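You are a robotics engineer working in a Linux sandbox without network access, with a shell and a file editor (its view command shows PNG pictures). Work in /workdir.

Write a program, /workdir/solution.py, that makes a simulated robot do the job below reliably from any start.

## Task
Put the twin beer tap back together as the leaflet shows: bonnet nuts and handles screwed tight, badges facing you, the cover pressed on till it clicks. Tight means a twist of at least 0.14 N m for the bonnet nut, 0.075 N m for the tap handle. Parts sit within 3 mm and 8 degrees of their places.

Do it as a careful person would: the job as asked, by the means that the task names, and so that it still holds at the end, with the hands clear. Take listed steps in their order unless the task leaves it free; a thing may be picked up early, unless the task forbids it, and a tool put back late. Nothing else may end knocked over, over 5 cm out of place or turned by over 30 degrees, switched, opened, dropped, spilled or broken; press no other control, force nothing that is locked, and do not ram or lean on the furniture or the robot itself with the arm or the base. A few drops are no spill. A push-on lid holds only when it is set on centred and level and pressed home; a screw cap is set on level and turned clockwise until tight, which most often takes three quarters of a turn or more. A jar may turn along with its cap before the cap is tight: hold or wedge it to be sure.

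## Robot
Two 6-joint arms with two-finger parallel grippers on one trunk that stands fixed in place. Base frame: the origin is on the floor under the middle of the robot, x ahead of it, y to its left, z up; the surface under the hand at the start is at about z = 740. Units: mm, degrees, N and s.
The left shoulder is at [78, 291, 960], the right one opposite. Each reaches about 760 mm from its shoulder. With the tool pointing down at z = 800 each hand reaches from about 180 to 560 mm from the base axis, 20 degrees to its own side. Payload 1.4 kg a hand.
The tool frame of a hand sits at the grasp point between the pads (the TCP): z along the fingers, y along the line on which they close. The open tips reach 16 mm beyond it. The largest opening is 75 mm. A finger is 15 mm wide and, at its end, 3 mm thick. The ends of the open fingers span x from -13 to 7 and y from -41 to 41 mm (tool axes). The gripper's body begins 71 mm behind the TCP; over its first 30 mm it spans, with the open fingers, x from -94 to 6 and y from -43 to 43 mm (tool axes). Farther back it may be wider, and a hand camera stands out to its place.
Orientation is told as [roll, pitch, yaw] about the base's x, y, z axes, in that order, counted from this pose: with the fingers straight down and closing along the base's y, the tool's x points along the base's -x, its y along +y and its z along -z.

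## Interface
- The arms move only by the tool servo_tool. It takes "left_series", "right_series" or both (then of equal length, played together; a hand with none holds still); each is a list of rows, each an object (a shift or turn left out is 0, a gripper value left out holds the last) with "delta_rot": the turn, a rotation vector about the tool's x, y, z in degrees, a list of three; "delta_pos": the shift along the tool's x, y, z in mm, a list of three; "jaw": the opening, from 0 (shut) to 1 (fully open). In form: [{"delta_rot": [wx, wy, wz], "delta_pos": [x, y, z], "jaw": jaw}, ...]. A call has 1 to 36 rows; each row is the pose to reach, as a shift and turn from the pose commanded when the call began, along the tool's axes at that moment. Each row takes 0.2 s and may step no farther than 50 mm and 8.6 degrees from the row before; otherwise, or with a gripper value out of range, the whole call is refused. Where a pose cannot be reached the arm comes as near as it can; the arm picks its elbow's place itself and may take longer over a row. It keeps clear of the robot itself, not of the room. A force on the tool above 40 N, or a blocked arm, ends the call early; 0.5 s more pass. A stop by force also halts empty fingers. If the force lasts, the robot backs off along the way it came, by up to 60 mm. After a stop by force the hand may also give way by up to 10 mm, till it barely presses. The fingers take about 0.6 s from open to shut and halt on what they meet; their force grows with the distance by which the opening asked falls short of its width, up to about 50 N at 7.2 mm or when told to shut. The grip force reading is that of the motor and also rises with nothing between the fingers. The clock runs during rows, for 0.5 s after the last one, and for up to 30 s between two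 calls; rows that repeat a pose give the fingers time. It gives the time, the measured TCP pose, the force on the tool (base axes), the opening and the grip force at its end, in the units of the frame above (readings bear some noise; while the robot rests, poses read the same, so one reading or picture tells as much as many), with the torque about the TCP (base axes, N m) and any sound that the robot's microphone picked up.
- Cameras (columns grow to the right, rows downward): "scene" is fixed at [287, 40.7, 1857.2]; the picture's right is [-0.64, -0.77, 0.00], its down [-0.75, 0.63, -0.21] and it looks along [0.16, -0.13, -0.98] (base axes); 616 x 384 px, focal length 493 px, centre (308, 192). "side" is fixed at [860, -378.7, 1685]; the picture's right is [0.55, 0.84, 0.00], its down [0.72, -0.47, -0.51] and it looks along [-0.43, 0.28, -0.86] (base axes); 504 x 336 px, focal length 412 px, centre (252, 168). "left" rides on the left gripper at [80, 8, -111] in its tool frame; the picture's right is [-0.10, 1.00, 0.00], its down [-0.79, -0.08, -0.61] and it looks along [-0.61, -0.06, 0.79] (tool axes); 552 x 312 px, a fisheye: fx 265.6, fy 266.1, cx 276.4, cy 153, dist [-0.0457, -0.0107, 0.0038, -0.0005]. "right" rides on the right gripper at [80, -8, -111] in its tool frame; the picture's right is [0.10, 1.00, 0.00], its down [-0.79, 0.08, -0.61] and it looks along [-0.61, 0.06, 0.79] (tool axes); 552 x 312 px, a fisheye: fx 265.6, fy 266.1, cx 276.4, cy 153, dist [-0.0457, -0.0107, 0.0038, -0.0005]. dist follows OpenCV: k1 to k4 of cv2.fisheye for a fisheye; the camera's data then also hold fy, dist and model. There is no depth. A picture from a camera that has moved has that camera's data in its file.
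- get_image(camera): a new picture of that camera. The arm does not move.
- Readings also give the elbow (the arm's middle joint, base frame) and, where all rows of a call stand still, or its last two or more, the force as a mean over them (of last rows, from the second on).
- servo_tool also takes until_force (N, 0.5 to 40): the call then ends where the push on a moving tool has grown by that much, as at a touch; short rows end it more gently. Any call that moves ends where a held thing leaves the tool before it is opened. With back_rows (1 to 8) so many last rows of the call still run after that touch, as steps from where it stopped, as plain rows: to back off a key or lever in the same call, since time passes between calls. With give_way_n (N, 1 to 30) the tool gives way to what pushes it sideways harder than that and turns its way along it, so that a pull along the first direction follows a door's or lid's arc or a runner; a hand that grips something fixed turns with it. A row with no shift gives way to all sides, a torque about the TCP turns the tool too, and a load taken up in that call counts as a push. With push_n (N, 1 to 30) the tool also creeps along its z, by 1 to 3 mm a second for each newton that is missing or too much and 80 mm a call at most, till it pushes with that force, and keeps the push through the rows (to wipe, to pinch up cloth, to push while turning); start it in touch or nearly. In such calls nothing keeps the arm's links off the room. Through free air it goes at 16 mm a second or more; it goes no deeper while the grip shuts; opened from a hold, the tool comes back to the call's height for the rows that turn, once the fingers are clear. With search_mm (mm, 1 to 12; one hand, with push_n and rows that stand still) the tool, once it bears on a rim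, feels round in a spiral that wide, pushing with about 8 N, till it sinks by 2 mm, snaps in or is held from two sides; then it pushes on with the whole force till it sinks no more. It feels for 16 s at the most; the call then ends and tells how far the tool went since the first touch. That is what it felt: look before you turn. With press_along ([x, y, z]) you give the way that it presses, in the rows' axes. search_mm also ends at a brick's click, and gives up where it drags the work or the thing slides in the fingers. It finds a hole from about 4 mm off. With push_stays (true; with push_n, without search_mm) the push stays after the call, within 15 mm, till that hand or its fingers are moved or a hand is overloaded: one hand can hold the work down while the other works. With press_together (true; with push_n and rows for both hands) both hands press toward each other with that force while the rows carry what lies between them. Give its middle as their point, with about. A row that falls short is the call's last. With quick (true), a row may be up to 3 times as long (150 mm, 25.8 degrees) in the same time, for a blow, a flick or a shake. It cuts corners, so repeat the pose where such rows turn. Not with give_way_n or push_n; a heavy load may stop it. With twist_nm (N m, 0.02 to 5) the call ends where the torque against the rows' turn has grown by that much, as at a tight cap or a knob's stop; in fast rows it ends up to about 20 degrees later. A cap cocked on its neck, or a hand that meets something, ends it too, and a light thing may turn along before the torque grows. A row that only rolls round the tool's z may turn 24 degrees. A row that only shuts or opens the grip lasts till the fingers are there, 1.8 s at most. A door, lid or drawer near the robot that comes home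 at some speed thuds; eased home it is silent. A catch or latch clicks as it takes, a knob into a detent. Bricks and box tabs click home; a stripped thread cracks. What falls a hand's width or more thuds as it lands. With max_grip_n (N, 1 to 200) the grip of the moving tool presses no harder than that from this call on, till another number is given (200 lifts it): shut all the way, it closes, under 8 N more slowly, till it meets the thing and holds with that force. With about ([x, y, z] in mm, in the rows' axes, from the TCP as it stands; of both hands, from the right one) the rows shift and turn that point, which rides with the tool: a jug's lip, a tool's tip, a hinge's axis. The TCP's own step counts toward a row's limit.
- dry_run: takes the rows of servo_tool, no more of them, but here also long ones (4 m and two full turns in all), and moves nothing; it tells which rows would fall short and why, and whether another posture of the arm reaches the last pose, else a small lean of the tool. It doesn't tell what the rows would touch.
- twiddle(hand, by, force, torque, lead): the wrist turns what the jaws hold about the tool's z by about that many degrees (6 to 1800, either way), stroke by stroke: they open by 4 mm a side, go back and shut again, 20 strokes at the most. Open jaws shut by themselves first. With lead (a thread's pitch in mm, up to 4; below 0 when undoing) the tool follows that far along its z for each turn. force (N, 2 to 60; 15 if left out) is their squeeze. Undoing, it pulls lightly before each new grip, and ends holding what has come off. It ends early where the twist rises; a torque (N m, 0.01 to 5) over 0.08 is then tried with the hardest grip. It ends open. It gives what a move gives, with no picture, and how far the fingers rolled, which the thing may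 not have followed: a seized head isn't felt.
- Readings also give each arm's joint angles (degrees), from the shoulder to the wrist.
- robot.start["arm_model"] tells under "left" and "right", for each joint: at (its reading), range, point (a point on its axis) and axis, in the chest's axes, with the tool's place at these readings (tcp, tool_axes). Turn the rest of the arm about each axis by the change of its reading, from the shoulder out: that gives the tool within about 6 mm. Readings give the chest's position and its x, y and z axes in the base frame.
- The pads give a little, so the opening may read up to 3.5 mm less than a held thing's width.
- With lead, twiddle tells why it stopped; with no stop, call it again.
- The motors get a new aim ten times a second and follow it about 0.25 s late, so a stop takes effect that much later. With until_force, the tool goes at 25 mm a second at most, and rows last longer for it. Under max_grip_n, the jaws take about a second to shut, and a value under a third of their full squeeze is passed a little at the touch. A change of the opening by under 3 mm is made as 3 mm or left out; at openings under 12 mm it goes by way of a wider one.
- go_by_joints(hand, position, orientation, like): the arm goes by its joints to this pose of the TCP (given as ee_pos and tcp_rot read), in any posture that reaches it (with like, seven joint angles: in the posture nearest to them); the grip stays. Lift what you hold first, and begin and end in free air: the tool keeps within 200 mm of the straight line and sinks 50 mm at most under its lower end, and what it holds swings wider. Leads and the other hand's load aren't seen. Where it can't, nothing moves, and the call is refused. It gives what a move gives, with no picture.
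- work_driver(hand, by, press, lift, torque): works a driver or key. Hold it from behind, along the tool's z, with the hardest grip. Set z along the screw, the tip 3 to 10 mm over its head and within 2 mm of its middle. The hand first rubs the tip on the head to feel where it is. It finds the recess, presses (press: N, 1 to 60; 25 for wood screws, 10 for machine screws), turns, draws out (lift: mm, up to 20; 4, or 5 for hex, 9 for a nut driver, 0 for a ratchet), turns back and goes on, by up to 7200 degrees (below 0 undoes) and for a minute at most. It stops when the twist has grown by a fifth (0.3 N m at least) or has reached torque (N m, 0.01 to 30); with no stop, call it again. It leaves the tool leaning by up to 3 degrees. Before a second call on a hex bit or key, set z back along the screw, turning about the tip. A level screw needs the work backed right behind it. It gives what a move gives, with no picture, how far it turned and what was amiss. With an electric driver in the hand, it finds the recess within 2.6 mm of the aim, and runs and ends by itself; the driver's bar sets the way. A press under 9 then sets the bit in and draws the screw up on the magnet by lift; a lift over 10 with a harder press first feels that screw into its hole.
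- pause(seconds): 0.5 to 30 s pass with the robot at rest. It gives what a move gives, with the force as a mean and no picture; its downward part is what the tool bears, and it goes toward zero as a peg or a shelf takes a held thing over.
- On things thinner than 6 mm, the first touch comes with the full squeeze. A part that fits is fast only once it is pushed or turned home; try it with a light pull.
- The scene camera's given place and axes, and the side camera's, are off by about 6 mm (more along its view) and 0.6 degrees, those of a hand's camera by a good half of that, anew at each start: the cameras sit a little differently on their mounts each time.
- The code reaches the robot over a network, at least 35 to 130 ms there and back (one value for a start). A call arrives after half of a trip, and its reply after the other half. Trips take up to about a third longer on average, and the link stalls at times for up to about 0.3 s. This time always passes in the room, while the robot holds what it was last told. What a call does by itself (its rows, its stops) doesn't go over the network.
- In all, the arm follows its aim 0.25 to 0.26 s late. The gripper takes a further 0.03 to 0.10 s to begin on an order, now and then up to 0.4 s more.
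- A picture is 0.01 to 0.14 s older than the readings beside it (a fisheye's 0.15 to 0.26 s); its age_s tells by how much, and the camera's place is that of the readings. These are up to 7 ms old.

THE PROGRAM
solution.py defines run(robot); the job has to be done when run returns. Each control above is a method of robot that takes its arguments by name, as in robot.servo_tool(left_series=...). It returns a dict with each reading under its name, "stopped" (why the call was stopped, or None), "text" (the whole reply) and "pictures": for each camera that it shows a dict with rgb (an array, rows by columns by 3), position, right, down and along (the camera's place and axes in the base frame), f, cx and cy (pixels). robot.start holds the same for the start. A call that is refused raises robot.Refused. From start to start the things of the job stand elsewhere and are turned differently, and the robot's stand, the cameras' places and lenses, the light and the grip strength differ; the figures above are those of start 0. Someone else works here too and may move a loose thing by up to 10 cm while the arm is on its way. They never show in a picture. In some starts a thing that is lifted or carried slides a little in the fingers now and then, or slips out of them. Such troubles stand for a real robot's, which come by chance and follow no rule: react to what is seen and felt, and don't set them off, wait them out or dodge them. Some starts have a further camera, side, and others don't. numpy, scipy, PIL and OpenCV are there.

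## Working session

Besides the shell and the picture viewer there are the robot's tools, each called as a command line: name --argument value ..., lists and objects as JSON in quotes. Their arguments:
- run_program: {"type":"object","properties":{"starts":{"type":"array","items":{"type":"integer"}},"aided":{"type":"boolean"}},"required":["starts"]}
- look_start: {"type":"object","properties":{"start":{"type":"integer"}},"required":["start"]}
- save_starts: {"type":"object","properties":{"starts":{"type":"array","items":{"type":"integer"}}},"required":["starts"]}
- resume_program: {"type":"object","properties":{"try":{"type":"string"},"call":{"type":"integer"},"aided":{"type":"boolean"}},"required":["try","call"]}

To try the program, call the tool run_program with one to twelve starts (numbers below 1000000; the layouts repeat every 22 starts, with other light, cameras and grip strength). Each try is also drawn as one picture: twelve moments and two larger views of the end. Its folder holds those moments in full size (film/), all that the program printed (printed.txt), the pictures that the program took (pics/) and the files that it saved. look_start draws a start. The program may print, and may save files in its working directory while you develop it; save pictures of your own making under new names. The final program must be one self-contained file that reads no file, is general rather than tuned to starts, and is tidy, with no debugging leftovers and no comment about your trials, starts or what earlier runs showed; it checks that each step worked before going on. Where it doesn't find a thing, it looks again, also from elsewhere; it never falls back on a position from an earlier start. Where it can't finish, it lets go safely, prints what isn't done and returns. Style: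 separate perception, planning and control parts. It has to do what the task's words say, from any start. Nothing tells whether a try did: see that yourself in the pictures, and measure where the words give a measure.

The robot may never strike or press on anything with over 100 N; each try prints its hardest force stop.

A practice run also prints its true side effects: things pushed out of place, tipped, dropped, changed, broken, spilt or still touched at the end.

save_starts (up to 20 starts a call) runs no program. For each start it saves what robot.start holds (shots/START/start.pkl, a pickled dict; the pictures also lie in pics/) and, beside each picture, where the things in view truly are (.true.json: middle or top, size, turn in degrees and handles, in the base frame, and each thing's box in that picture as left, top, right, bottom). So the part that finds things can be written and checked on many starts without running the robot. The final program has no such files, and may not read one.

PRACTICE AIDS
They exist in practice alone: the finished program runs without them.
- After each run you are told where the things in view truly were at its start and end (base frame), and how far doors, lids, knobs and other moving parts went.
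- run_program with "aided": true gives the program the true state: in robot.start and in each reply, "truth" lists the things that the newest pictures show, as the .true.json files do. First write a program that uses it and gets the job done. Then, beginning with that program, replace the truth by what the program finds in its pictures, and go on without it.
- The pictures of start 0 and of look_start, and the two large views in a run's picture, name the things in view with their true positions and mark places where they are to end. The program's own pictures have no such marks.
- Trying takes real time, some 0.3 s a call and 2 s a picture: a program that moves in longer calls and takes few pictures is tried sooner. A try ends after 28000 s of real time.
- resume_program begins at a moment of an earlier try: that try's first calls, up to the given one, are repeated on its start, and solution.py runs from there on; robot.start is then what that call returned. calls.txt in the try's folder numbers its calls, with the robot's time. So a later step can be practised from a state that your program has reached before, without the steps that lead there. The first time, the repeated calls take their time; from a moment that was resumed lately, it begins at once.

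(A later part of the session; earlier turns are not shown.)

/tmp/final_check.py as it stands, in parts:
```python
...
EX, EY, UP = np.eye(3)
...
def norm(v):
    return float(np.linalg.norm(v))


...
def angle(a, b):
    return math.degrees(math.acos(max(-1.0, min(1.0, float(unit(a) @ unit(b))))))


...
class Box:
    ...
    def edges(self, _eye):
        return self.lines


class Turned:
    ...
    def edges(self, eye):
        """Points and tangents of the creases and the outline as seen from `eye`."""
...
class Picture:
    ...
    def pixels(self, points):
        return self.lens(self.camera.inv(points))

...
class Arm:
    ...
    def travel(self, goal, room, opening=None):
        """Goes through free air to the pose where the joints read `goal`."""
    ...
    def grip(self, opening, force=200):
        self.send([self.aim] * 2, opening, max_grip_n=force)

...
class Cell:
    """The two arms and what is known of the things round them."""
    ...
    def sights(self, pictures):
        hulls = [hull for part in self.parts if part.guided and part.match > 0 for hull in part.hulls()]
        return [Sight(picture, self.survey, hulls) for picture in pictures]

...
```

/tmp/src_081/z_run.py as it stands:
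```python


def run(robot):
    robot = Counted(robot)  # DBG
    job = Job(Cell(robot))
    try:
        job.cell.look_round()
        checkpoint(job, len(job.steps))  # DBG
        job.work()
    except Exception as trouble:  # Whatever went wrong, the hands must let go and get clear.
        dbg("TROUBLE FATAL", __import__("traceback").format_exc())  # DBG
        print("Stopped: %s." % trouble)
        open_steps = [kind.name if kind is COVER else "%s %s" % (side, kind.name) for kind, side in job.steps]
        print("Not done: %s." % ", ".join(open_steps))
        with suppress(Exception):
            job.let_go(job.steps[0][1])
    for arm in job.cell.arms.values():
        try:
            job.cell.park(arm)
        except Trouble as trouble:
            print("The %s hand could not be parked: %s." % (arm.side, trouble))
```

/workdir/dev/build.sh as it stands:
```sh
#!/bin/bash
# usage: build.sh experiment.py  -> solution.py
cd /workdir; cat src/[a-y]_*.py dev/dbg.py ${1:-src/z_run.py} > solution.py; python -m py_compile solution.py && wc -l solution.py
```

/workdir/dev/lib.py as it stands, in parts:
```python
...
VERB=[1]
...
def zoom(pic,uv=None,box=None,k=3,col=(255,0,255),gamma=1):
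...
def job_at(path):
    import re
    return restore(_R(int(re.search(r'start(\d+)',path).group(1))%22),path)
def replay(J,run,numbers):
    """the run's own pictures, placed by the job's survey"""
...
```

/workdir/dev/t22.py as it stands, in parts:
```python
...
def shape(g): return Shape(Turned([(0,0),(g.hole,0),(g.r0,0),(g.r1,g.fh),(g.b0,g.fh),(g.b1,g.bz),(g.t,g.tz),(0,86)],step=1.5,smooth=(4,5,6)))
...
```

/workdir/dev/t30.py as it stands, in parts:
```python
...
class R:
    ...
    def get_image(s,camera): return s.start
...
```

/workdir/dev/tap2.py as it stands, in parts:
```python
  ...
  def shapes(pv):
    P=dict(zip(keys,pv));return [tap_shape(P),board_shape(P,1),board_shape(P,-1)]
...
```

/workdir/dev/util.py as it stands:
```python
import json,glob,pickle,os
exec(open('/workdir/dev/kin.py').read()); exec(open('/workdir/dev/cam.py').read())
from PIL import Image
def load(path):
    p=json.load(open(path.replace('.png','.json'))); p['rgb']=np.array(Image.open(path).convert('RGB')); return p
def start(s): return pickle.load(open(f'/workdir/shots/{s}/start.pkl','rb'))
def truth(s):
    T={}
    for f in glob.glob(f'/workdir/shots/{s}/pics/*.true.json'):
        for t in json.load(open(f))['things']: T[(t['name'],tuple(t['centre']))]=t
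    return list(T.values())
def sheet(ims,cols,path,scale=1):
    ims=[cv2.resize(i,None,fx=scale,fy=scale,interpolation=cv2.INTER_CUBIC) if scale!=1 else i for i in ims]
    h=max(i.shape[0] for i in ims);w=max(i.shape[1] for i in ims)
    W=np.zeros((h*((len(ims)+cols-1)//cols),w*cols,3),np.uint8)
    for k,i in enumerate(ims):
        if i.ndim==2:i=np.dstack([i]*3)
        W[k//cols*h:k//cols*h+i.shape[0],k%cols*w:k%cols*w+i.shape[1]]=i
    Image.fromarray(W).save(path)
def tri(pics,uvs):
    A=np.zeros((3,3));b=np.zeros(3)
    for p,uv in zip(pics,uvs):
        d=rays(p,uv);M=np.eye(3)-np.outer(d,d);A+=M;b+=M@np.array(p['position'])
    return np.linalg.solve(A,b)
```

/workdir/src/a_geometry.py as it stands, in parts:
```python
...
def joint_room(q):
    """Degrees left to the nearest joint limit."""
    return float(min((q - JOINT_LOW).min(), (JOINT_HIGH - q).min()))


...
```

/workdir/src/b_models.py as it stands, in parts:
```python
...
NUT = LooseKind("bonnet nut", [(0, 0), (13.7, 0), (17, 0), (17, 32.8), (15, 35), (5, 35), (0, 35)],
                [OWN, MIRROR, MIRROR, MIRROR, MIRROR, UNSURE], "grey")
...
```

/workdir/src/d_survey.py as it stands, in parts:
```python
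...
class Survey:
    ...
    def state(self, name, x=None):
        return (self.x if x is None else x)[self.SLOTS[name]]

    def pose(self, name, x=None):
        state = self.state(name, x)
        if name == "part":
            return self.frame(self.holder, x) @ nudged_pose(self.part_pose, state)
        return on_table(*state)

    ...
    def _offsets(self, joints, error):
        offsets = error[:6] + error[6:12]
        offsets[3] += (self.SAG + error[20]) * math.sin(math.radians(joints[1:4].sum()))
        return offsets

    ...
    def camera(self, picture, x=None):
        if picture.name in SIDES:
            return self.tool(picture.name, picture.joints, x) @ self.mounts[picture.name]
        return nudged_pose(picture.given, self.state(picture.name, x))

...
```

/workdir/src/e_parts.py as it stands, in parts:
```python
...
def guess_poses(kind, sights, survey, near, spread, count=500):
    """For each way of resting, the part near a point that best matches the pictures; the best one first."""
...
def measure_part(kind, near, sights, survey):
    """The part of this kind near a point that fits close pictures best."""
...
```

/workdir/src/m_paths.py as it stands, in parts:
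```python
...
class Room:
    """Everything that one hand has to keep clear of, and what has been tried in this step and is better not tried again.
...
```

```bash
cd /workdir; sed -n 1,45p src/e_parts.py; sed -n 105,275p src/e_parts.py; grep -n "COLOURS" -A10 src/c_fit.py | head -40
```

```text
# ----------------------------------------------------------------------------
# Perception: the loose parts
# ----------------------------------------------------------------------------

class Part:
    """A part, where it is, and how well it matched the pictures there. A guided one can only be lifted straight up."""

    def __init__(self, kind, pose, match=1.0, guided=False):
        self.kind, self.pose, self.match, self.guided, self.still = kind, pose, match, guided, True

    @property
    def middle(self):
        return self.pose((0, 0, self.kind.height / 2))

    @property
    def tilt(self):
        return angle(self.pose.axis, UP)

    @property
    def merit(self):
        """The match, raised for a large part, which is less likely to match by chance."""
        return self.match + 0.0015 * (self.kind.height + self.kind.radius)

    def flipped(self):
        return Part(self.kind, self.pose @ Pose((0, 0, self.kind.height), rx(180)), self.match)

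    @property
    def surface(self):
        return self.middle + self.kind.points @ self.pose.R.T

    def propped(self, solids):
        """Whether it rests on something on both sides of its middle."""
        gaps = np.minimum(self.surface[:, 2] - TABLE, solids.distance(self.surface))
        offsets = (self.surface[gaps < max(gaps.min(), 0) + 2] - self.middle) @ unit(self.pose.axis * [1, 1, 0])
        return offsets.min() < 0 < offsets.max()

    def solids(self):
        return self.kind.shape.at(self.pose)

    def hulls(self):
        return [self.pose(hull) for hull in self.kind.shape.hulls]


        shares /= np.maximum(shares, 0).sum(1, keepdims=True) + 1e-6
        seen = look_up(evidence, picture.pixels(points))
        sideways = unit(np.cross(axes, view) + 1e-6)
        ways = circle(12)[:, :2] @ np.stack([sideways, np.cross(view, sideways)], 1)
        along = np.einsum("nki,ni->nk", ways, axes)[..., None]
        ends = np.where(np.abs(along) < 1e-3, 0, np.sign(along)) * axes[:, None] * kind.height / 2
        rim = unit(ways - along * axes[:, None]) * kind.radius + ways * (2 + 1.5 / picture.scale_at(middles[0]))
        halo = look_up(evidence, picture.pixels(middles[:, None] + ends + rim))
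        worth = picture.clarity(middles[0])
        sums[0] += worth * np.einsum("nm,nmi->ni", np.maximum(shares, 0), seen)
        sums[1] += worth * (np.einsum("nm,nmi->ni", np.maximum(-shares, 0), seen) + halo.mean(1))
    inside, outside = sums[..., 0] / (sums[..., 1] + 0.07)
    return (inside - outside) / 2


def colour_share(part, pictures):
    """How much of the outside of a part has its colour, as far as the pictures have a free view of that place."""
    kind, coloured, seen = part.kind, 0.0, 1e-6
    for picture in pictures:
        uv = picture.pixels(part.surface)
        facing = np.maximum(kind.normals @ part.pose.R.T @ unit(picture.camera.p - part.middle), 0)
        weights = facing * kind.areas * (kind.looks == OWN) * look_up(picture.free, uv)
        coloured, seen = coloured + weights @ look_up(picture.colour(kind.colour), uv), seen + weights.sum()
    return coloured / seen


def top_is_light(ring, pictures):
    """Whether the top of a seat ring at this pose is light all round in some picture. An empty steel neck is patchy."""
    top = ring(7.3 * circle(16) + SEAT_RING.height * UP)
    return any(np.percentile(look_up(picture.tones[..., 2], picture.pixels(top)), 15) > 0.15 for picture in pictures)


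def rest_poses(kind, survey, tries, leaning):
    """The middles and axes of a part set down as in each (x, y, tilt, bearing). Only a leaning one can rest on its rim."""
    tilt, bearing = np.radians(tries[:, 2:4]).T
    axes = np.stack([np.sin(tilt) * np.cos(bearing), np.sin(tilt) * np.sin(bearing), np.cos(tilt)], 1)
    outline = np.concatenate([circle(8) * kind.radius_at(z) + UP * (z - kind.height / 2)
                              for z in np.linspace(0, kind.height, 2 + int(kind.height // 25))])
    footing = 1.0 if leaning else np.array([0.4, 0.4, 1.0])
    points = tries[:, None, :3] * [1, 1, 0] + outline @ frames_along(axes).transpose(0, 2, 1) * footing
    return np.column_stack([tries[:, :2], (survey.ground(points) - points[..., 2]).max(1)]), axes


def resting_tilts(kind):
    """The tilts at which a part lies still by itself, and the range in which it may lean on something."""
    if kind is HANDLE:
        return [87.0], (70, 104)
    if kind is COVER:
        return [0.0], (8, 35)
    return [0.0, 90.0], (10, 75 if kind.height < 20 else 110)


def guess_poses(kind, sights, survey, near, spread, count=500):
    """For each way of resting, the part near a point that best matches the pictures; the best one first."""
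    sights = sorted(sights, key=lambda sight: -sight.worth(near, kind.colour))[:4]
    random, found = np.random.default_rng(0), []
    still, leaning_range = resting_tilts(kind)
    for low, high in [(tilt, tilt) for tilt in still] + [leaning_range]:
        size = count if high else count // 3
        tries = np.column_stack([near[:2] + random.normal(0, spread, (size, 2)), random.uniform(low, high, size),
                                 random.uniform(0, 360, size)])
        for scale in (1.0, 0.5, 0.25, None):
            middles, axes = rest_poses(kind, survey, tries, low < high)
            scores = match_poses(kind, sights, middles, axes)
            order = np.argsort(-scores)
            if scale is None or scores[order[0]] < 0.2:
                break
            best = tries[order[:10]]
            turned = best + np.column_stack([2 * kind.lopsided * axes[order[:10], :2], np.zeros(10), np.full(10, 180)])
            steps = random.normal(0, scale, (size // 30 * 10, 4)) * [0.4 * spread, 0.4 * spread, 10, 15]
            tries = np.concatenate([best, turned, best.repeat(size // 30, 0) + steps])
            tries[:, 2] = np.clip(tries[:, 2], low, high)
        found.append(part_at(kind, middles[order[0]], axes[order[0]], scores[order[0]] - (0.05 if low < high else 0.0)))
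    return sorted(found, key=lambda part: -part.match)


def colour_spots(sights, survey, kind, limit):
    """Points where the pictures agree on a patch of a part's colour, no wider than the part, on mat, board or plate."""
    xs, ys = np.arange(110.0, 900, 4), np.arange(-780.0, 780, 4)
    points = np.array(grid(xs, ys, 0)).reshape(len(xs), len(ys), 3)
    points[..., 2] = survey.ground(points) + (28 if kind is NUT else 8)
    total = backing = weights = 0
    for sight in sights:
        picture = sight.picture
        uv, worth = picture.pixels(points), np.minimum(picture.clarity(points), 1.0)
        seen = look_up(sight.evidence(kind.colour), uv)
        total, weights = total + worth * seen[..., 0], weights + worth * seen[..., 1]
        ground = picture.colour("mat") + picture.colour("wood") + 1 - sight.off_plate
        backing = backing + worth * seen[..., 1] * look_up(ground, uv)
    agreed = cv2.morphologyEx(np.float32(total / (weights + 0.15)), cv2.MORPH_CLOSE, np.ones((3, 3)))
    agreed = cv2.GaussianBlur(agreed, (0, 0), 1.0)
    wider = cv2.getStructuringElement(cv2.MORPH_ELLIPSE, (2 * round(kind.radius / 4) + 5,) * 2)
    on_table_top = cv2.blur(backing, (21, 21)) > 0.3 * cv2.blur(weights, (21, 21))
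    on_table_top &= Solids(survey.solids() + stand(12)).distance(points.reshape(-1, 3)).reshape(agreed.shape) > 0
    on_table_top &= np.hypot(points[..., 0] - shoulder("left")[0], np.abs(points[..., 1]) - shoulder("left")[1]) < 780
    scores = np.where(on_table_top & (agreed > 0), agreed - cv2.morphologyEx(agreed, cv2.MORPH_OPEN, wider), 0)
    spots = []
    while len(spots) < limit and scores.max() > 0.1:
        i, j = np.unravel_index(np.argmax(scores), scores.shape)
        spots.append(points[i, j])
        scores[max(i - 5, 0):i + 6, max(j - 5, 0):j + 6] = 0
    return spots


def overlap(a, b):
    """Whether two guesses claim the same place."""
    return min(Solids(a.solids()).distance([b.middle])[0], Solids(b.solids()).distance([a.middle])[0]) < 4


def find_parts(sights, survey, kinds, limit=14):
    """Likely places of parts of these kinds, the best first."""
    guesses = [guess_poses(kind, sights, survey, spot, kind.spread, 300)[0]
               for kind in kinds for spot in colour_spots(sights, survey, kind, limit)]
    return sorted((guess for guess in guesses if guess.match > 0.3), key=lambda part: -part.merit)


def fit_part(part, sights, survey):
    """The part moved so that its edges lie on those in the pictures, with a match that also counts the edges."""
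    kind, pictures, blockers = part.kind, [sight.picture for sight in sights], Solids(survey.solids())
    middle, lift = Pose(part.middle, part.pose.R), Pose((0, 0, -kind.height / 2))
    still = min(abs(part.tilt - tilt) for tilt in resting_tilts(kind)[0] + [180]) < 0.1

    def pose_at(x):
        return middle.shifted(x[:3]) @ Pose(R=rotation([x[3], x[4], 0])) @ lift

    def poses_of(x):
        return [(picture.camera @ Pose(R=rotation([*x[5 + 2 * k:7 + 2 * k], 0]))).inv @ pose_at(x)
                for k, picture in enumerate(pictures)]

    def outlines_of(x, poses):
        found = []
        for picture, seen in zip(pictures, poses):
            points, tangents = kind.shape.edges(seen, np.zeros(3))
            keep = ~blockers.hide(pose_at(x)(points), picture.camera.p, 1.0)
            found.append(Outline(picture, points[keep], tangents[keep], seen))
        return found

    turns = [12, 12] if not still else [1, 1] if abs(part.pose.axis[2]) > 0.9 else [1.5, 12]
    prior = information_of([4, 4, 0.4 if still else 3], turns, [0.3, 0.3] * len(pictures))
    problem = poses_of, outlines_of, np.zeros(len(prior))
    x, _, support = fit_edges(*problem, prior, (2.5, 2, 1.4, 1, 0.8), search_edges(*problem, np.linalg.inv(prior), 0.2))
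    fitted = Part(kind, pose_at(x))
    colour = match_poses(kind, sights, fitted.middle[None], fitted.pose.axis[None])[0]
    oddness = (0.0 if still else 0.03 if fitted.propped(blockers) else 0.09) + 0.04 * (fitted.tilt > 105)
    fitted.match, fitted.still = (colour + share_of(support)) / 2 - oddness, still
    fitted.detail = (round(float(colour), 2), round(share_of(support), 2))  # DBG
    return fitted


def measure_part(kind, near, sights, survey):
    """The part of this kind near a point that fits close pictures best."""
    guesses = guess_poses(kind, sights, survey, near, kind.spread)
    if kind is NUT:
        guesses += [guess.flipped() for guess in guesses if guess.tilt > 45 or guess.tilt < 1]
    fits = [fit_part(guess, sights, survey) for guess in guesses if guess.match > 0.2]
    if kind.either_way and 0.55 < max([fit.match for fit in fits], default=0) < 0.78:
        # The outline of a ring tells little of how it lies, so its edges are tried from many sides.
        for tilt, turn in ((25, 360), (50, 360), (90, 180)):
            tries = np.array([(*guesses[0].middle[:2], tilt, bearing) for bearing in range(0, turn, 45)])
            fits += [fit_part(part_at(kind, middle, axis), sights, survey)
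                     for middle, axis in zip(*rest_poses(kind, survey, tries, tilt < 90))]
    dbg("measure", kind.name, [(round(f.tilt), round(heading(f.pose.axis)), *f.detail) for f in sorted(fits, key=lambda f: -f.match)[:4]])  # DBG
    return max(fits, key=lambda part: part.match, default=guesses[0])
8:COLOURS = {"mat": ((-0.2, 0.11), (-0.15, 0.15), ANY), "wood": ((0.36, 0.66), (-0.42, -0.08), ANY),
9-           "brass": ((0.15, 0.7), (-1.0, -0.22), ANY), "grey": ((0.12, 0.4), (-0.12, 0.3), ANY),
10-           "paper": ((0.12, 0.4), (-0.15, 0.25), (0.25, 9.0)), "red": ((0.58, 9.0), (-0.18, 0.45), ANY),
11-           "black": ((0.09, 0.4), (-0.1, 0.35), (-9.0, 0.0)), "white": ((0.1, 0.38), (-0.1, 0.3), (-0.2, 9.0)),
12-           "yellow": ((0.3, 0.75), (-9.0, -0.55), ANY), "blue": ((-9.0, 0.15), (0.3, 9.0), ANY)}
13-
14-
15-def look_up(image, uv):
16-    """Values of an image at pixel positions of any shape; zero outside it."""
17-    flat = np.ascontiguousarray(uv, np.float32).reshape(-1, 2)
18-    rows = np.resize(flat, (-(-len(flat) // 256) or 1, 256, 2)) if len(flat) else np.zeros((1, 256, 2), np.float32)
--
64:        for tone, (low, high), soft in zip(cv2.split(self.tones), COLOURS[name], (0.08, 0.08, 0.2)):
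65-            likeness = likeness * np.clip(np.minimum(tone - low, high - tone) / soft + 0.5, 0, 1)
66-        return likeness
67-
68-    def _bend(self, t):
69-        k, t2 = self.dist, t * t
70-        return 1 + t2 * (k[0] + t2 * (k[1] + t2 * (k[2] + t2 * k[3])))
71-
72-    def lens(self, points):
73-        """Pixels of points given in the camera's frame."""
74-        if self.dist:
```

```bash
cd /workdir; sed -n '1115,1122p;1288,1294p' runs/100_start139/log.txt | cut -c1-250; sed -n 447,830p runs/100_start139/log.txt | grep -E "TRY|SLID|Route|TROUBLE|refind" | cut -c1-120 | head -50; cat dev/raw.py; grep -n "get_image" runs/100_start139/calls.txt | wc -l; grep CHECKPOINT runs/100_start139/log.txt; sed -n 1,3p runs/100_start139/calls.txt; ls runs/100_start139/pics | wc -l
```

```text
STEP bonnet nut right
NARROW 18
  send r 23 to [631.4, -517.6, 828.5] err [3.3, 2.1, -2.3] [0.2, 0.5, 1.0] F [8.7, -3.1, -0.6] T [0.06, -0.01, 0.08] w 45.2 0.1  
  send r 5 to [569.9, -546.9, 870.0] err [1.6, 2.8, -2.7] [0.3, 0.8, 0.2] F [8.9, -5.8, 0.7] T [0.03, 0.11, -0.05] w 45.2 0.0  
improve right doubt 1.7 ['tap', 'left board', 'right board'] [[17.0, 113.0], [0.0, 0.0], [15.0, 93.0]]
measure bonnet nut [(0, 176, 0.47, 0.39), (1, 123, 0.52, 0.41), (90, -104, 0.44, 0.26), (179, -23, 0.43, 0.33)]
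inspect bonnet nut [688.69, -543.45, 757.81] 0.46 0.43
  send r 11 to [498.1, -681.7, 873.4] err [6.8, 0.8, 0.9] [0.2, -0.1, 1.1] F [4.3, -3.4, 1.1] T [0.0, 0.01, 0.08] w 45.2 0.1  
stock [('badg', 515, 44, 783, 1.0), ('badg', 535, -353, 783, 1.0), ('hand', 367, -438, 750, 0.83), ('hand', 630, 77, 750, 0.8), ('hand', 589, -208, 755, 0.66), ('seat', 350, -409, 748, 0.57), ('bonn', 679, -540, 757, 0.84), ('bonn', 166, -73, 764, 0.
  send r 19 to [631.2, -523.2, 834.2] err [3.4, -1.5, 4.8] [-0.8, -0.6, 0.4] F [-8.1, 3.6, -0.4] T [-0.05, -0.08, -0.01] w 45.2 0.0  
  send r 5 to [567.6, -552.5, 874.0] err [-0.6, -0.5, 1.5] [-0.3, 0.2, -0.2] F [7.4, -3.4, 1.7] T [0.0, 0.06, -0.03] w 45.2 0.0  
improve right doubt 1.6 ['tap', 'left board', 'right board'] [[18.0, 104.0], [0.0, 0.0], [17.0, 89.0]]
measure bonnet nut [(1, -144, 0.42, 0.41), (1, 102, 0.43, 0.42), (90, -107, 0.43, 0.24), (179, -23, 0.4, 0.34)]
inspect bonnet nut [686.39, -539.93, 757.73] 0.7 0.41
  send r 25 to [177.7, -67.0, 922.2] err [-3.0, -2.5, -0.9] [-0.1, -0.4, -0.2] F [-0.4, -0.1, 1.2] T [-0.01, 0.07, -0.05] w 45.2 0.0  
Route fric drag 4.17 ('left', 57, 52) [133.0, 166.0, 4.0] 0
Route fric fit 1.71 ('right', 40, 40) [58.0, 173.0, 4.0] 0
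SLID [-2.32, -0.04, -2.18, 0.11, 1.28, -0.16]
TRY edge friction ring 0 0
TRY edge friction ring 0 0
TRY edge friction ring -1.2 0
TRY edge friction ring 1.2 0
TRY edge friction ring 0 1
TRY edge friction ring 0 -1
TRY edge friction ring -2.4 0
TRY edge friction ring 2.4 0
TRY edge friction ring -1.2 -1
TRY edge friction ring 1.2 1
TRY edge friction ring -1.2 1
TRY edge friction ring 1.2 -1
TRY edge friction ring -3.6 0
TRY lower friction ring 2.0 1 [0.0, 0.0, 0.0]
from lib import *
# raw.py run first count | raw.py run a,b,c : the program's own pictures (turned upright for hand cameras)
A=sorted(glob.glob('/workdir/runs/%s/pics/*.png'%sys.argv[1]),key=lambda x:int(os.path.basename(x).split('_')[0]));no=lambda x:int(os.path.basename(x).split('_')[0])
f=[x for x in A if no(x) in map(int,sys.argv[2].split(','))] if ',' in sys.argv[2] else [x for x in A if no(x)>=int(sys.argv[2])][:int(sys.argv[3])]
ims=[label(np.array(Image.open(x).convert('RGB').resize((552,312)))[::-1,::-1].copy(),os.path.basename(x)) for x in f]
sheet(ims,2,'/workdir/v/a.png')
289
CHECKPOINT 13 call 46 real 78 cpu 20 rss 455
CHECKPOINT 12 call 85 real 128 cpu 27 rss 455
CHECKPOINT 11 call 114 real 158 cpu 32 rss 455
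CHECKPOINT 10 call 140 real 187 cpu 38 rss 455
CHECKPOINT 9 call 171 real 229 cpu 46 rss 455
CHECKPOINT 8 call 203 real 270 cpu 54 rss 455
CHECKPOINT 7 call 333 real 513 cpu 98 rss 457
CHECKPOINT 6 call 362 real 553 cpu 106 rss 457
CHECKPOINT 5 call 462 real 721 cpu 127 rss 457
1 0.1 s get_image
2 0.1 s get_image
3 1.8 s servo_tool
586
```

```bash
cd /workdir; sed -n 460,470p runs/100_start139/calls.txt; ls runs/100_start139/pics | grep png | sort -n | awk -F_ '$1>=150' | head -60 | tr '\n' ' '; grep -c . runs/100_start139/calls.txt; head -462 runs/100_start139/calls.txt | grep -c get_image
```

```text
460 774.5 s servo_tool
461 774.5 s get_image
462 776.5 s servo_tool
463 782.1 s servo_tool
464 782.2 s get_image
465 783.9 s servo_tool
466 783.9 s get_image
467 787.8 s servo_tool
468 787.9 s get_image
469 790.0 s servo_tool
470 790.1 s get_image
151_right.png 153_right.png 158_right.png 160_right.png 164_right.png 167_left.png 169_left.png 173_left.png 175_left.png 182_left.png 185_left.png 188_left.png 190_left.png 193_left.png 195_left.png 198_left.png 202_right.png 204_right.png 208_right.png 211_right.png 218_right.png 220_right.png 222_right.png 225_right.png 228_right.png 230_right.png 233_right.png 235_right.png 238_right.png 243_left.png 245_left.png 253_right.png 255_right.png 257_scene.png 258_side.png 260_left.png 262_left.png 268_right.png 271_right.png 280_right.png 282_right.png 287_right.png 289_right.png 292_right.png 294_right.png 296_right.png 298_right.png 301_right.png 304_right.png 307_right.png 309_right.png 311_right.png 314_right.png 316_right.png 320_right.png 322_right.png 325_right.png 327_right.png 329_right.png 332_right.png 738
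159
```

```bash
cd /workdir; rm -f v/a.png; ls runs/100_start139/pics | grep png | sort -n | awk -F_ '$1>=460' | head -8 | tr '\n' ' '; cd dev; ./py raw.py 100_start139 463 4
```

```text
473_right.png 487_right.png 508_right.png 511_right.png 513_right.png 515_right.png 517_right.png 519_right.png 
```

View /workdir/v/a.png

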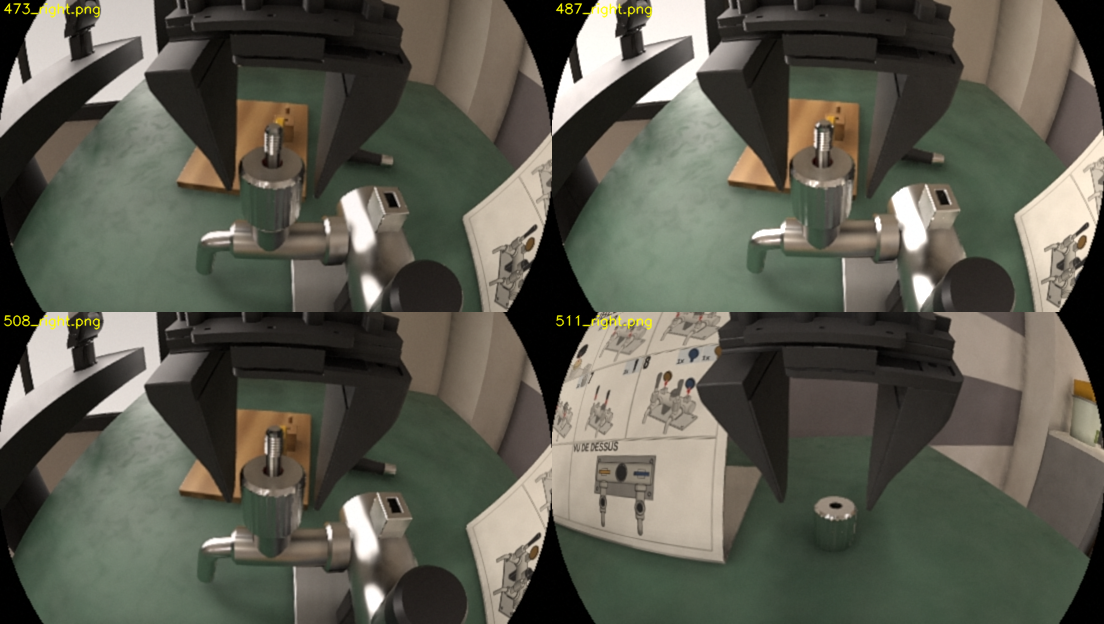

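```bash
cd /workdir/dev; cat > t34.py <<'E'
from lib import *
J=job_at('100_start139/cp_5.pkl');C=J.cell;S=C.survey
VERB[0]=1
P=replay(J,'100_start139',[511,513])
si=C.sights(P)
g=[p for p in C.parts if p.kind is NUT and norm(p.middle-[680,-538,757])<20][0]
print(g.middle,g.match)
for q in guess_poses(NUT,si,S,g.middle,NUT.spread): print(q.middle,q.tilt,q.match)
m=measure_part(NUT,g.middle,si,S);print(m.middle,m.match)
ims=[]
for p in P:
    print(p.camera.p, angle(p.camera.p-m.middle,UP))
    uv=p.pixels(m.middle);box=(uv[0]-45,uv[1]-45,uv[0]+45,uv[1]+45)
    e=lambda x:p.pixels(x.pose(NUT.shape.edges(x.pose,p.camera.p)[0]))
    ims+=[zoom(p,None,box,4,gamma=.7)[::-1,::-1].copy(),zoom(p,[(e(m),(255,0,255)),(e(g),(255,255,0))],box,4,gamma=.7)[::-1,::-1].copy()]
sheet(ims,2,'/workdir/v/a.png')
E
rm -f ../v/a.png; ./py t34.py; grep -n "def viewpoints" -A42 ../src/*.py | cut -d- -f3-
```

```text
improve right doubt 1.7 ['tap', 'left board', 'right board'] [[15.0, 107.0], [0.0, 0.0], [16.0, 93.0]]
[ 678.86 -538.86  757.5 ] 0.8898233102575831
[ 697.26 -547.14  757.  ] 90.0 0.4919185659456577
[ 692.31 -544.62  757.5 ] 0.00011459665254114654 0.47249067143003975
[ 690.09 -543.17  762.02] 18.66752161372893 0.43769706751930204
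measure bonnet nut [(1, -122, 0.45, 0.37), (1, -156, 0.45, 0.39), (179, 28, 0.42, 0.34), (91, 171, 0.35, 0.21)]
[ 689.54 -544.    757.73] 0.4106552441531832
[ 513.56 -484.04  885.37] 55.52890167216689
[ 449.82 -564.37  927.56] 54.78108931039123
../src/m_paths.py:147:def viewpoints(survey, side, room, target, wish, blockers, earlier):
    """A few (cost, joint readings) at which a hand's camera sees a point beyond the fingertips.

    The best are near the wished (turn, lean, distance), have no blockers in the way, and differ from the earlier pictures.
    """
    mount, bearing = survey.mounts[side], heading(target - shoulder(side))
    sight, points, rated = mount.R @ rx(14) @ UP, target + 3 * UP + 10 * circle(6), []
    for change in itertools.product(range(-120, 121, 20), range(-50, 41, 10), (0, 70, 160)):
        turn, lean, distance = np.add(wish, change)
        R = leaning(bearing + turn, lean)
        eye = target - distance * R @ sight
        joints = survey.joints_for(side, Pose(eye - R @ mount.p, R))
        if survey.joint_room(side, joints) >= 3 and joints[2] > 30:
            hidden = blockers.hide(points, eye).sum()
            likeness = sum(max(0.0, 1 - angle(eye - target, picture.camera.p - target) / 25) for picture in earlier)
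            grazing = max(0.0, angle(eye - target, UP) - 60)
            cost = np.abs(change) @ [1 / 40, 1 / 20, 1 / 100] + 1.5 * hidden + 4 * likeness + grazing / 5
            rated += [(cost, joints)] * bool(hidden < 5)
    hand = np.concatenate([finger_balls(75), palm_balls(side)])
    roomy = ((cost, joints) for cost, joints in sorted(rated, key=first)
             if room.gap(np.concatenate([placed(hand, survey.tool(side, joints)), link_balls(joints, side)[1]])) >= 20)
    return list(itertools.islice(roomy, 3))
```

View /workdir/v/a.png

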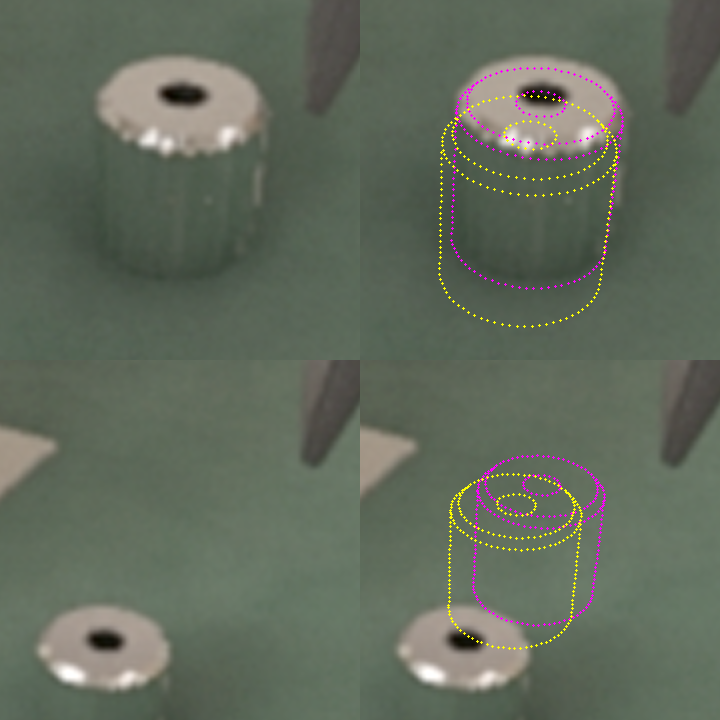

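```bash
cd /workdir/dev; cat > t35.py <<'E'
from lib import *
J=job_at('100_start139/cp_5.pkl');C=J.cell;S=C.survey
P=replay(J,'100_start139',[508,511,513,515,517,519])
ims=[]
for p in P:
    print(p.no,p.joints, S._offsets(p.joints,S.state('right')), S.joint_room('right',p.joints), json.load(open('/workdir/runs/100_start139/pics/%d_right.json'%p.no)).get('age_s'))
    L=[(p.pixels(S.pose(n)(S.shapes[n].edges(S.pose(n),p.camera.p)[0])),(255,255,0)) for n in S.known]+[(p.pixels(np.concatenate([np.linspace(a,b,40) for a in S.leaflet[:4] for b in S.leaflet[:4]])),(255,0,255))]
    if p.no in(511,513,515,517): ims.append(zoom(p,L,None,1.3,gamma=.7)[::-1,::-1].copy())
sheet(ims,2,'/workdir/v/a.png')
print(S.state('right'))
E
rm -f ../v/a.png; ./py t35.py; cat ../src/p_arm.py; grep -n -E "LIMITS|def joint_room" -A3 ../src/a_geometry.py | head -30
```

```text
improve right doubt 2.0 ['tap', 'left board', 'right board'] [[342.0, 510.0], [23.0, 35.0], [0.0, 0.0]]
improve right doubt 1.7 ['tap', 'left board', 'right board'] [[17.0, 110.0], [0.0, 0.0], [16.0, 92.0]]
improve right doubt 2.3 ['tap', 'left board', 'right board'] [[0.0, 0.0], [0.0, 0.0], [14.0, 16.0]]
improve right doubt 2.0 ['tap', 'left board', 'right board'] [[90.0, 159.0], [0.0, 0.0], [84.0, 126.0]]
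508 [ 25.12  48.8   60.18  59.69  75.53 -56.31] [-0.3   0.34  0.05  3.56  1.04 -3.31] 23.245896198856926 0.216
511 [-21.19  72.03  27.27  47.94  88.3    1.8 ] [-0.3   0.34  0.05  3.54  1.04 -3.31] 7.271983256609623 0.208
513 [-28.59  56.27  47.65  47.61  73.42 -26.15] [-0.3   0.34  0.05  3.55  1.04 -3.31] 27.651718339436776 0.202
515 [-39.94  59.35  41.5   48.01 100.49  24.  ] [-0.3   0.34  0.05  3.54  1.04 -3.31] 21.49649501111557 0.209
517 [-47.86  42.29  82.21  12.82  83.84  -3.29] [-0.3   0.34  0.05  3.54  1.04 -3.31] 62.21348284993928 0.21
519 [-23.58   7.88 129.26  20.58  95.71  23.24] [-0.3   0.34  0.05  3.55  1.04 -3.31] 45.743262284435275 0.223
[-0.45  0.42  0.08  3.53  1.09 -3.22  0.15 -0.08 -0.04  0.04 -0.05 -0.09 -0.31  0.28 -2.45 12.35  2.77 -7.2  -0.3  -0.66 -0.76]


# ----------------------------------------------------------------------------
# Control: one arm
# ----------------------------------------------------------------------------

class Trouble(Exception):
    """A step did not work out."""


class Astray(Trouble):
    """The part that was let go over its seat is not on it."""


class Hopeless(Trouble):
    """Another try would not help."""


class Arm:
    """Moves one arm to true poses, by way of the survey's estimate of its errors."""

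    STIFFNESS = np.array([320.0, 320.0, 320.0, 18.0, 17.0, 17.0])
    OUT_OF_REACH = "out of reach"
    STRETCHED = 45.0  # With its elbow at less than this angle the arm is slow to come to rest.

    def __init__(self, robot, side, survey):
        self.robot, self.side, self.survey, self.clicks = robot, side, survey, 0
        self.read(robot.start)
        self.aim = self.reading
        self.load, self.lag = np.zeros((0, 4)), np.zeros(6)
        self.mount = survey.mounts[side] = self.reading.inv @ Picture(side, robot.get_image(camera=side)["pictures"][side]).given

    def read(self, reply):
        roll, pitch, yaw = reply[self.side + "_tcp_rot"]
        self.reply = reply
        self.reading = Pose(reply[self.side + "_ee_pos"], rz(yaw) @ ry(pitch) @ rx(roll) @ TOOL_DOWN)
        self.joints = inverse(self.reading, self.side)
        self.width = float(reply[self.side + "_grip_width"])
        self.force = np.array(reply[self.side + "_ft_force"], float)  # DBG
        self.torque = np.array(reply[self.side + "_ft_torque"], float)
        self.clicks += sum("snap" in line or "click" in line for line in reply["text"].splitlines() if "heard" in line)
        self.survey.moved(self.side, self.joints)

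    @property
    def pose(self):
        return self.survey.tool(self.side, self.joints)

    def hand(self, width):
        """Balls round the hand and its load, in the tool frame."""
        return np.concatenate([finger_balls(width), self.load, palm_balls(self.side)])

    def body(self):
        """Balls round the arm, the hand and its load."""
        joints = self.joints
        hand = placed(self.hand(self.width), self.survey.tool(self.side, joints))
        return np.concatenate([hand, link_balls(joints, self.side)[1], upper_arm_balls(joints, self.side)])

    def send(self, aims, opening=None, **options):
        """Runs through poses as the arm reads them; tells why it stopped early, if it did."""
        count = math.ceil(max(norm(aims[0].p - self.aim.p) / 45, norm(turn_of(aims[0].R @ self.aim.R.T)) / 8))
        aims = [self.aim.toward(aims[0], k / count) for k in range(1, count)] + list(aims)
        rows = [{"delta_pos": self.aim.inv(aim.p).tolist(), "delta_rot": turn_of(self.aim.R.T @ aim.R).tolist()}
                for aim in aims]
        if opening is not None:
            rows[0]["jaw"] = min(1.0, opening / 75.0)
        try:
            self.read(self.robot.servo_tool(**{self.side + "_series": rows}, **options))
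        except self.robot.Refused as refusal:
            raise Trouble("a move of the %s hand was refused (%s)" % (self.side, refusal)) from refusal
        stopped = self.reply["stopped"] or (self.OUT_OF_REACH if self.OUT_OF_REACH in self.reply["text"] else None)
        self.aim, self.lag = (self.reading, np.zeros(6)) if stopped else (aims[-1], self.lag)
        trace(self, aims, opening, options)  # DBG
        return stopped

    def plan(self, goal, room, width):
        """The poses, one for each row, of a free way to where the joints read `goal`."""
        hand, palm = self.hand(width), len(palm_balls(self.side))

        def gaps_at(joints):
            """The room round the fingers and their load, round the rest of the arm, and over the parts on the table."""
            balls = np.concatenate([placed(hand, self.survey.tool(self.side, joints)), link_balls(joints, self.side)[1]])
            gaps, fingers = room.gaps(balls), len(hand) - palm
            return np.array([gaps[:fingers].min(), gaps[fingers:].min(),
                             (balls[:, 2] - balls[:, 3]).min() - TABLE - NUT.height + 10])

        for margin, count in ((22, 40), (18, 120), (9, 40)):
            corners = find_path(self.joints, goal, gaps_at, self.side, margin, count)
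            if corners:
                margin < 22 and dbg("NARROW", margin)  # DBG
                return rows_along(corners, self.side)
        raise Trouble("there is no free way for the %s hand" % self.side)

    def travel(self, goal, room, opening=None):
        """Goes through free air to the pose where the joints read `goal`."""
        for _ in range(3):
            aims = self.plan(goal, room, max(self.width, opening or 0))
            aims += aims[-1:] * (5 if goal[2] < self.STRETCHED else 1)
            stopped = next(filter(None, (self.send(aims[k:k + 36], opening) for k in range(0, len(aims), 36))), None)
            if stopped != self.OUT_OF_REACH:
                break
            self.settle()
        if stopped:
            raise Trouble("the %s hand was stopped on its way" % self.side)
        self.settle()

    def settle(self):
        """Measures the joints' lag in free air. More than is natural means that a stop has shifted the robot's own aim."""
        if norm(self.reading.p - self.aim.p) > 7 or norm(turn_of(self.reading.R @ self.aim.R.T)) > 2.5:
            dbg("RESYNC", self.reading.p - self.aim.p)  # DBG
            self.aim = self.reading
        self.lag = self.measured_lag()

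    def reaches(self, pose):
        return joint_room(self.survey.joints_for(self.side, pose)) > 0

    def joints_for(self, pose):
        joints = self.survey.joints_for(self.side, pose)
        if joint_room(joints) < -1:
            raise Trouble("the %s hand cannot reach that far" % self.side)
        return joints

    def aim_for(self, pose, push=None, point=None):
        """What to command so that the tool has this pose and, as its joints give, pushes so at a point."""
        joints = self.joints_for(pose)
        if push is not None:
            levers = jacobian(joints, self.side, pose.inv(point))[:3] * math.degrees(1e-3)
            joints = joints + np.degrees(levers.T @ push / self.STIFFNESS)
        return forward(joints - self.lag, self.side)

    def glide(self, pose, step=12.0, opening=None, **options):
        """Goes to a pose in a straight line, by `step` millimetres a row."""
        goal = self.aim_for(pose)
        count = max(norm(goal.p - self.aim.p) / step, norm(turn_of(goal.R @ self.aim.R.T)) / 6, 1)
        count = min(math.ceil(count), 35)
        aims = [self.aim.toward(goal, (k + 1) / count) for k in range(count)]
        return self.send(aims + [goal], opening, **options)

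    def withdraw(self, start, offset):
        """Glides to this offset from a pose, or as far that way as the arm reaches."""
        poses = (start.shifted(share * offset) for share in np.linspace(1, 0, 11))
        for pose in itertools.islice(filter(self.reaches, poses), 1):
            self.glide(pose)

    def measured_lag(self):
        return self.joints - inverse(self.aim, self.side)

    def move(self, pose, within=2.0, step=12.0):
        """Glides to a pose through free air and makes up for what the joints lag behind."""
        lag, miss = self.lag, np.zeros(3)
        for _ in range(3):
            stopped, before, miss = self.glide(pose, step), miss, self.pose.p - pose.p
            if stopped or norm(miss) > 6 and miss @ before > 0.7 * before @ before > 25:
                self.lag = lag
                self.glide(self.pose)
                raise Trouble("the %s hand met something" % self.side)
            self.lag = self.lag + (self.measured_lag() - self.lag) * (1.0 if norm(miss) > 5 and miss @ before >= 0 else 0.5)
            if norm(miss) < within:
                break

    def grip(self, opening, force=200):
        self.send([self.aim] * 2, opening, max_grip_n=force)

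    def back_off(self):
        """Lets go of whatever the fingers squeeze, and lifts a low hand a little."""
        self.load = np.zeros((0, 4))
        if self.reply[self.side + "_finger_force"] > 5:
            self.grip(self.width + 12)
        if self.pose.p[2] < TABLE + 235:
            self.withdraw(self.pose, 25 * UP)
            self.settle()

    def picture(self):
        """A picture of the hand's camera, taken at rest, in which the fingers are marked as hiding what lies behind them."""
        for _ in range(4):
            picture = Picture(self.side, self.robot.get_image(camera=self.side)["pictures"][self.side])
            if norm(picture.given.p - self.reading(self.mount.p)) < 2:
                break
            dbg("CREEP", norm(picture.given.p - self.reading(self.mount.p)))  # DBG
            self.read(self.robot.pause(seconds=0.5))
        picture.joints, picture.width = self.joints, self.width
        self.survey.place(picture)
        for hull in finger_hulls(self.width):
            picture.cover(picture.tool(hull), 3)
        picture.cover(picture.tool(grid(np.linspace(-94, 8, 5), np.linspace(-60, 60, 9), -62)), 3)
        return picture
189:def joint_room(q):
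190-    """Degrees left to the nearest joint limit."""
191-    return float(min((q - JOINT_LOW).min(), (JOINT_HIGH - q).min()))
192-
```

View /workdir/v/a.png

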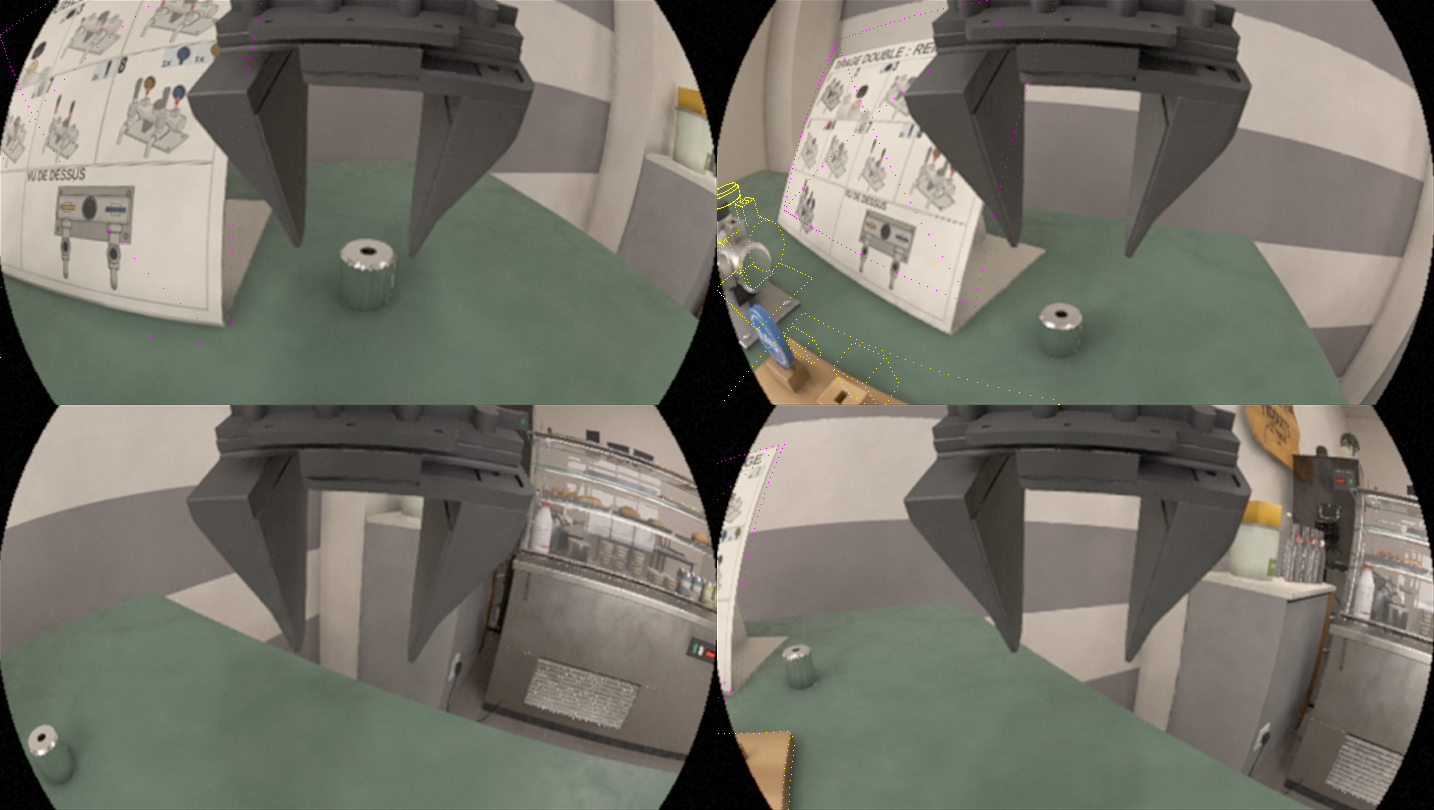

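```bash
cd /workdir; cat > dev/x20.py <<'E'

def run(robot):
    cell = Cell(robot); arm = cell.arms['right']; room = Room([])
    arm.grip(45)
    for goal in ([-10, 30, 100, 30, 90, 0], [-21.19, 72.03, 27.27, 47.94, 88.3, 1.8], [-28.59, 56.27, 47.65, 47.61, 73.42, -26.15]):
        arm.travel(np.array(goal, float), room)
        print(arm.joints.round(1), arm.reply['right_joint angles'], arm.reply['time'], arm.reply['text'][:100])
        for k in range(3):
            p = robot.get_image(camera='right')['pictures']['right']
            print(np.round(p['position'], 1), p.get('age_s'))
            r = robot.pause(seconds=0.5); print(r['right_ee_pos'], r['right_joint angles'], r['time'])
E
dev/build.sh dev/x20.py; grep -n "def rows_along" -A22 src/m_paths.py
```

```text
3107 solution.py
134:def rows_along(corners, side):
135-    """Poses of the tool along a path in joint space, as far apart as one row may go."""
136-    rows = [(forward(corners[0], side), corners[0])]
137-    for a, b in zip(corners, corners[1:]):
138-        steps = [(forward(joints, side), joints) for joints in between(a, b, 5)]
139-        for step, (pose, joints) in zip(steps, steps[1:]):
140-            last, last_joints = rows[-1]
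141-            if norm(pose.p - last.p) > 40 or norm(turn_of(pose.R @ last.R.T)) > 7.5 or np.abs(joints - last_joints).max() > 8:
142-                rows.append(step)
143-        rows.append(steps[-1])
144-    return [pose for pose, _ in rows[1:]]
145-
146-
147-def viewpoints(survey, side, room, target, wish, blockers, earlier):
148-    """A few (cost, joint readings) at which a hand's camera sees a point beyond the fingertips.
149-
150-    The best are near the wished (turn, lean, distance), have no blockers in the way, and differ from the earlier pictures.
151-    """
152-    mount, bearing = survey.mounts[side], heading(target - shoulder(side))
153-    sight, points, rated = mount.R @ rx(14) @ UP, target + 3 * UP + 10 * circle(6), []
154-    for change in itertools.product(range(-120, 121, 20), range(-50, 41, 10), (0, 70, 160)):
155-        turn, lean, distance = np.add(wish, change)
156-        R = leaning(bearing + turn, lean)
```

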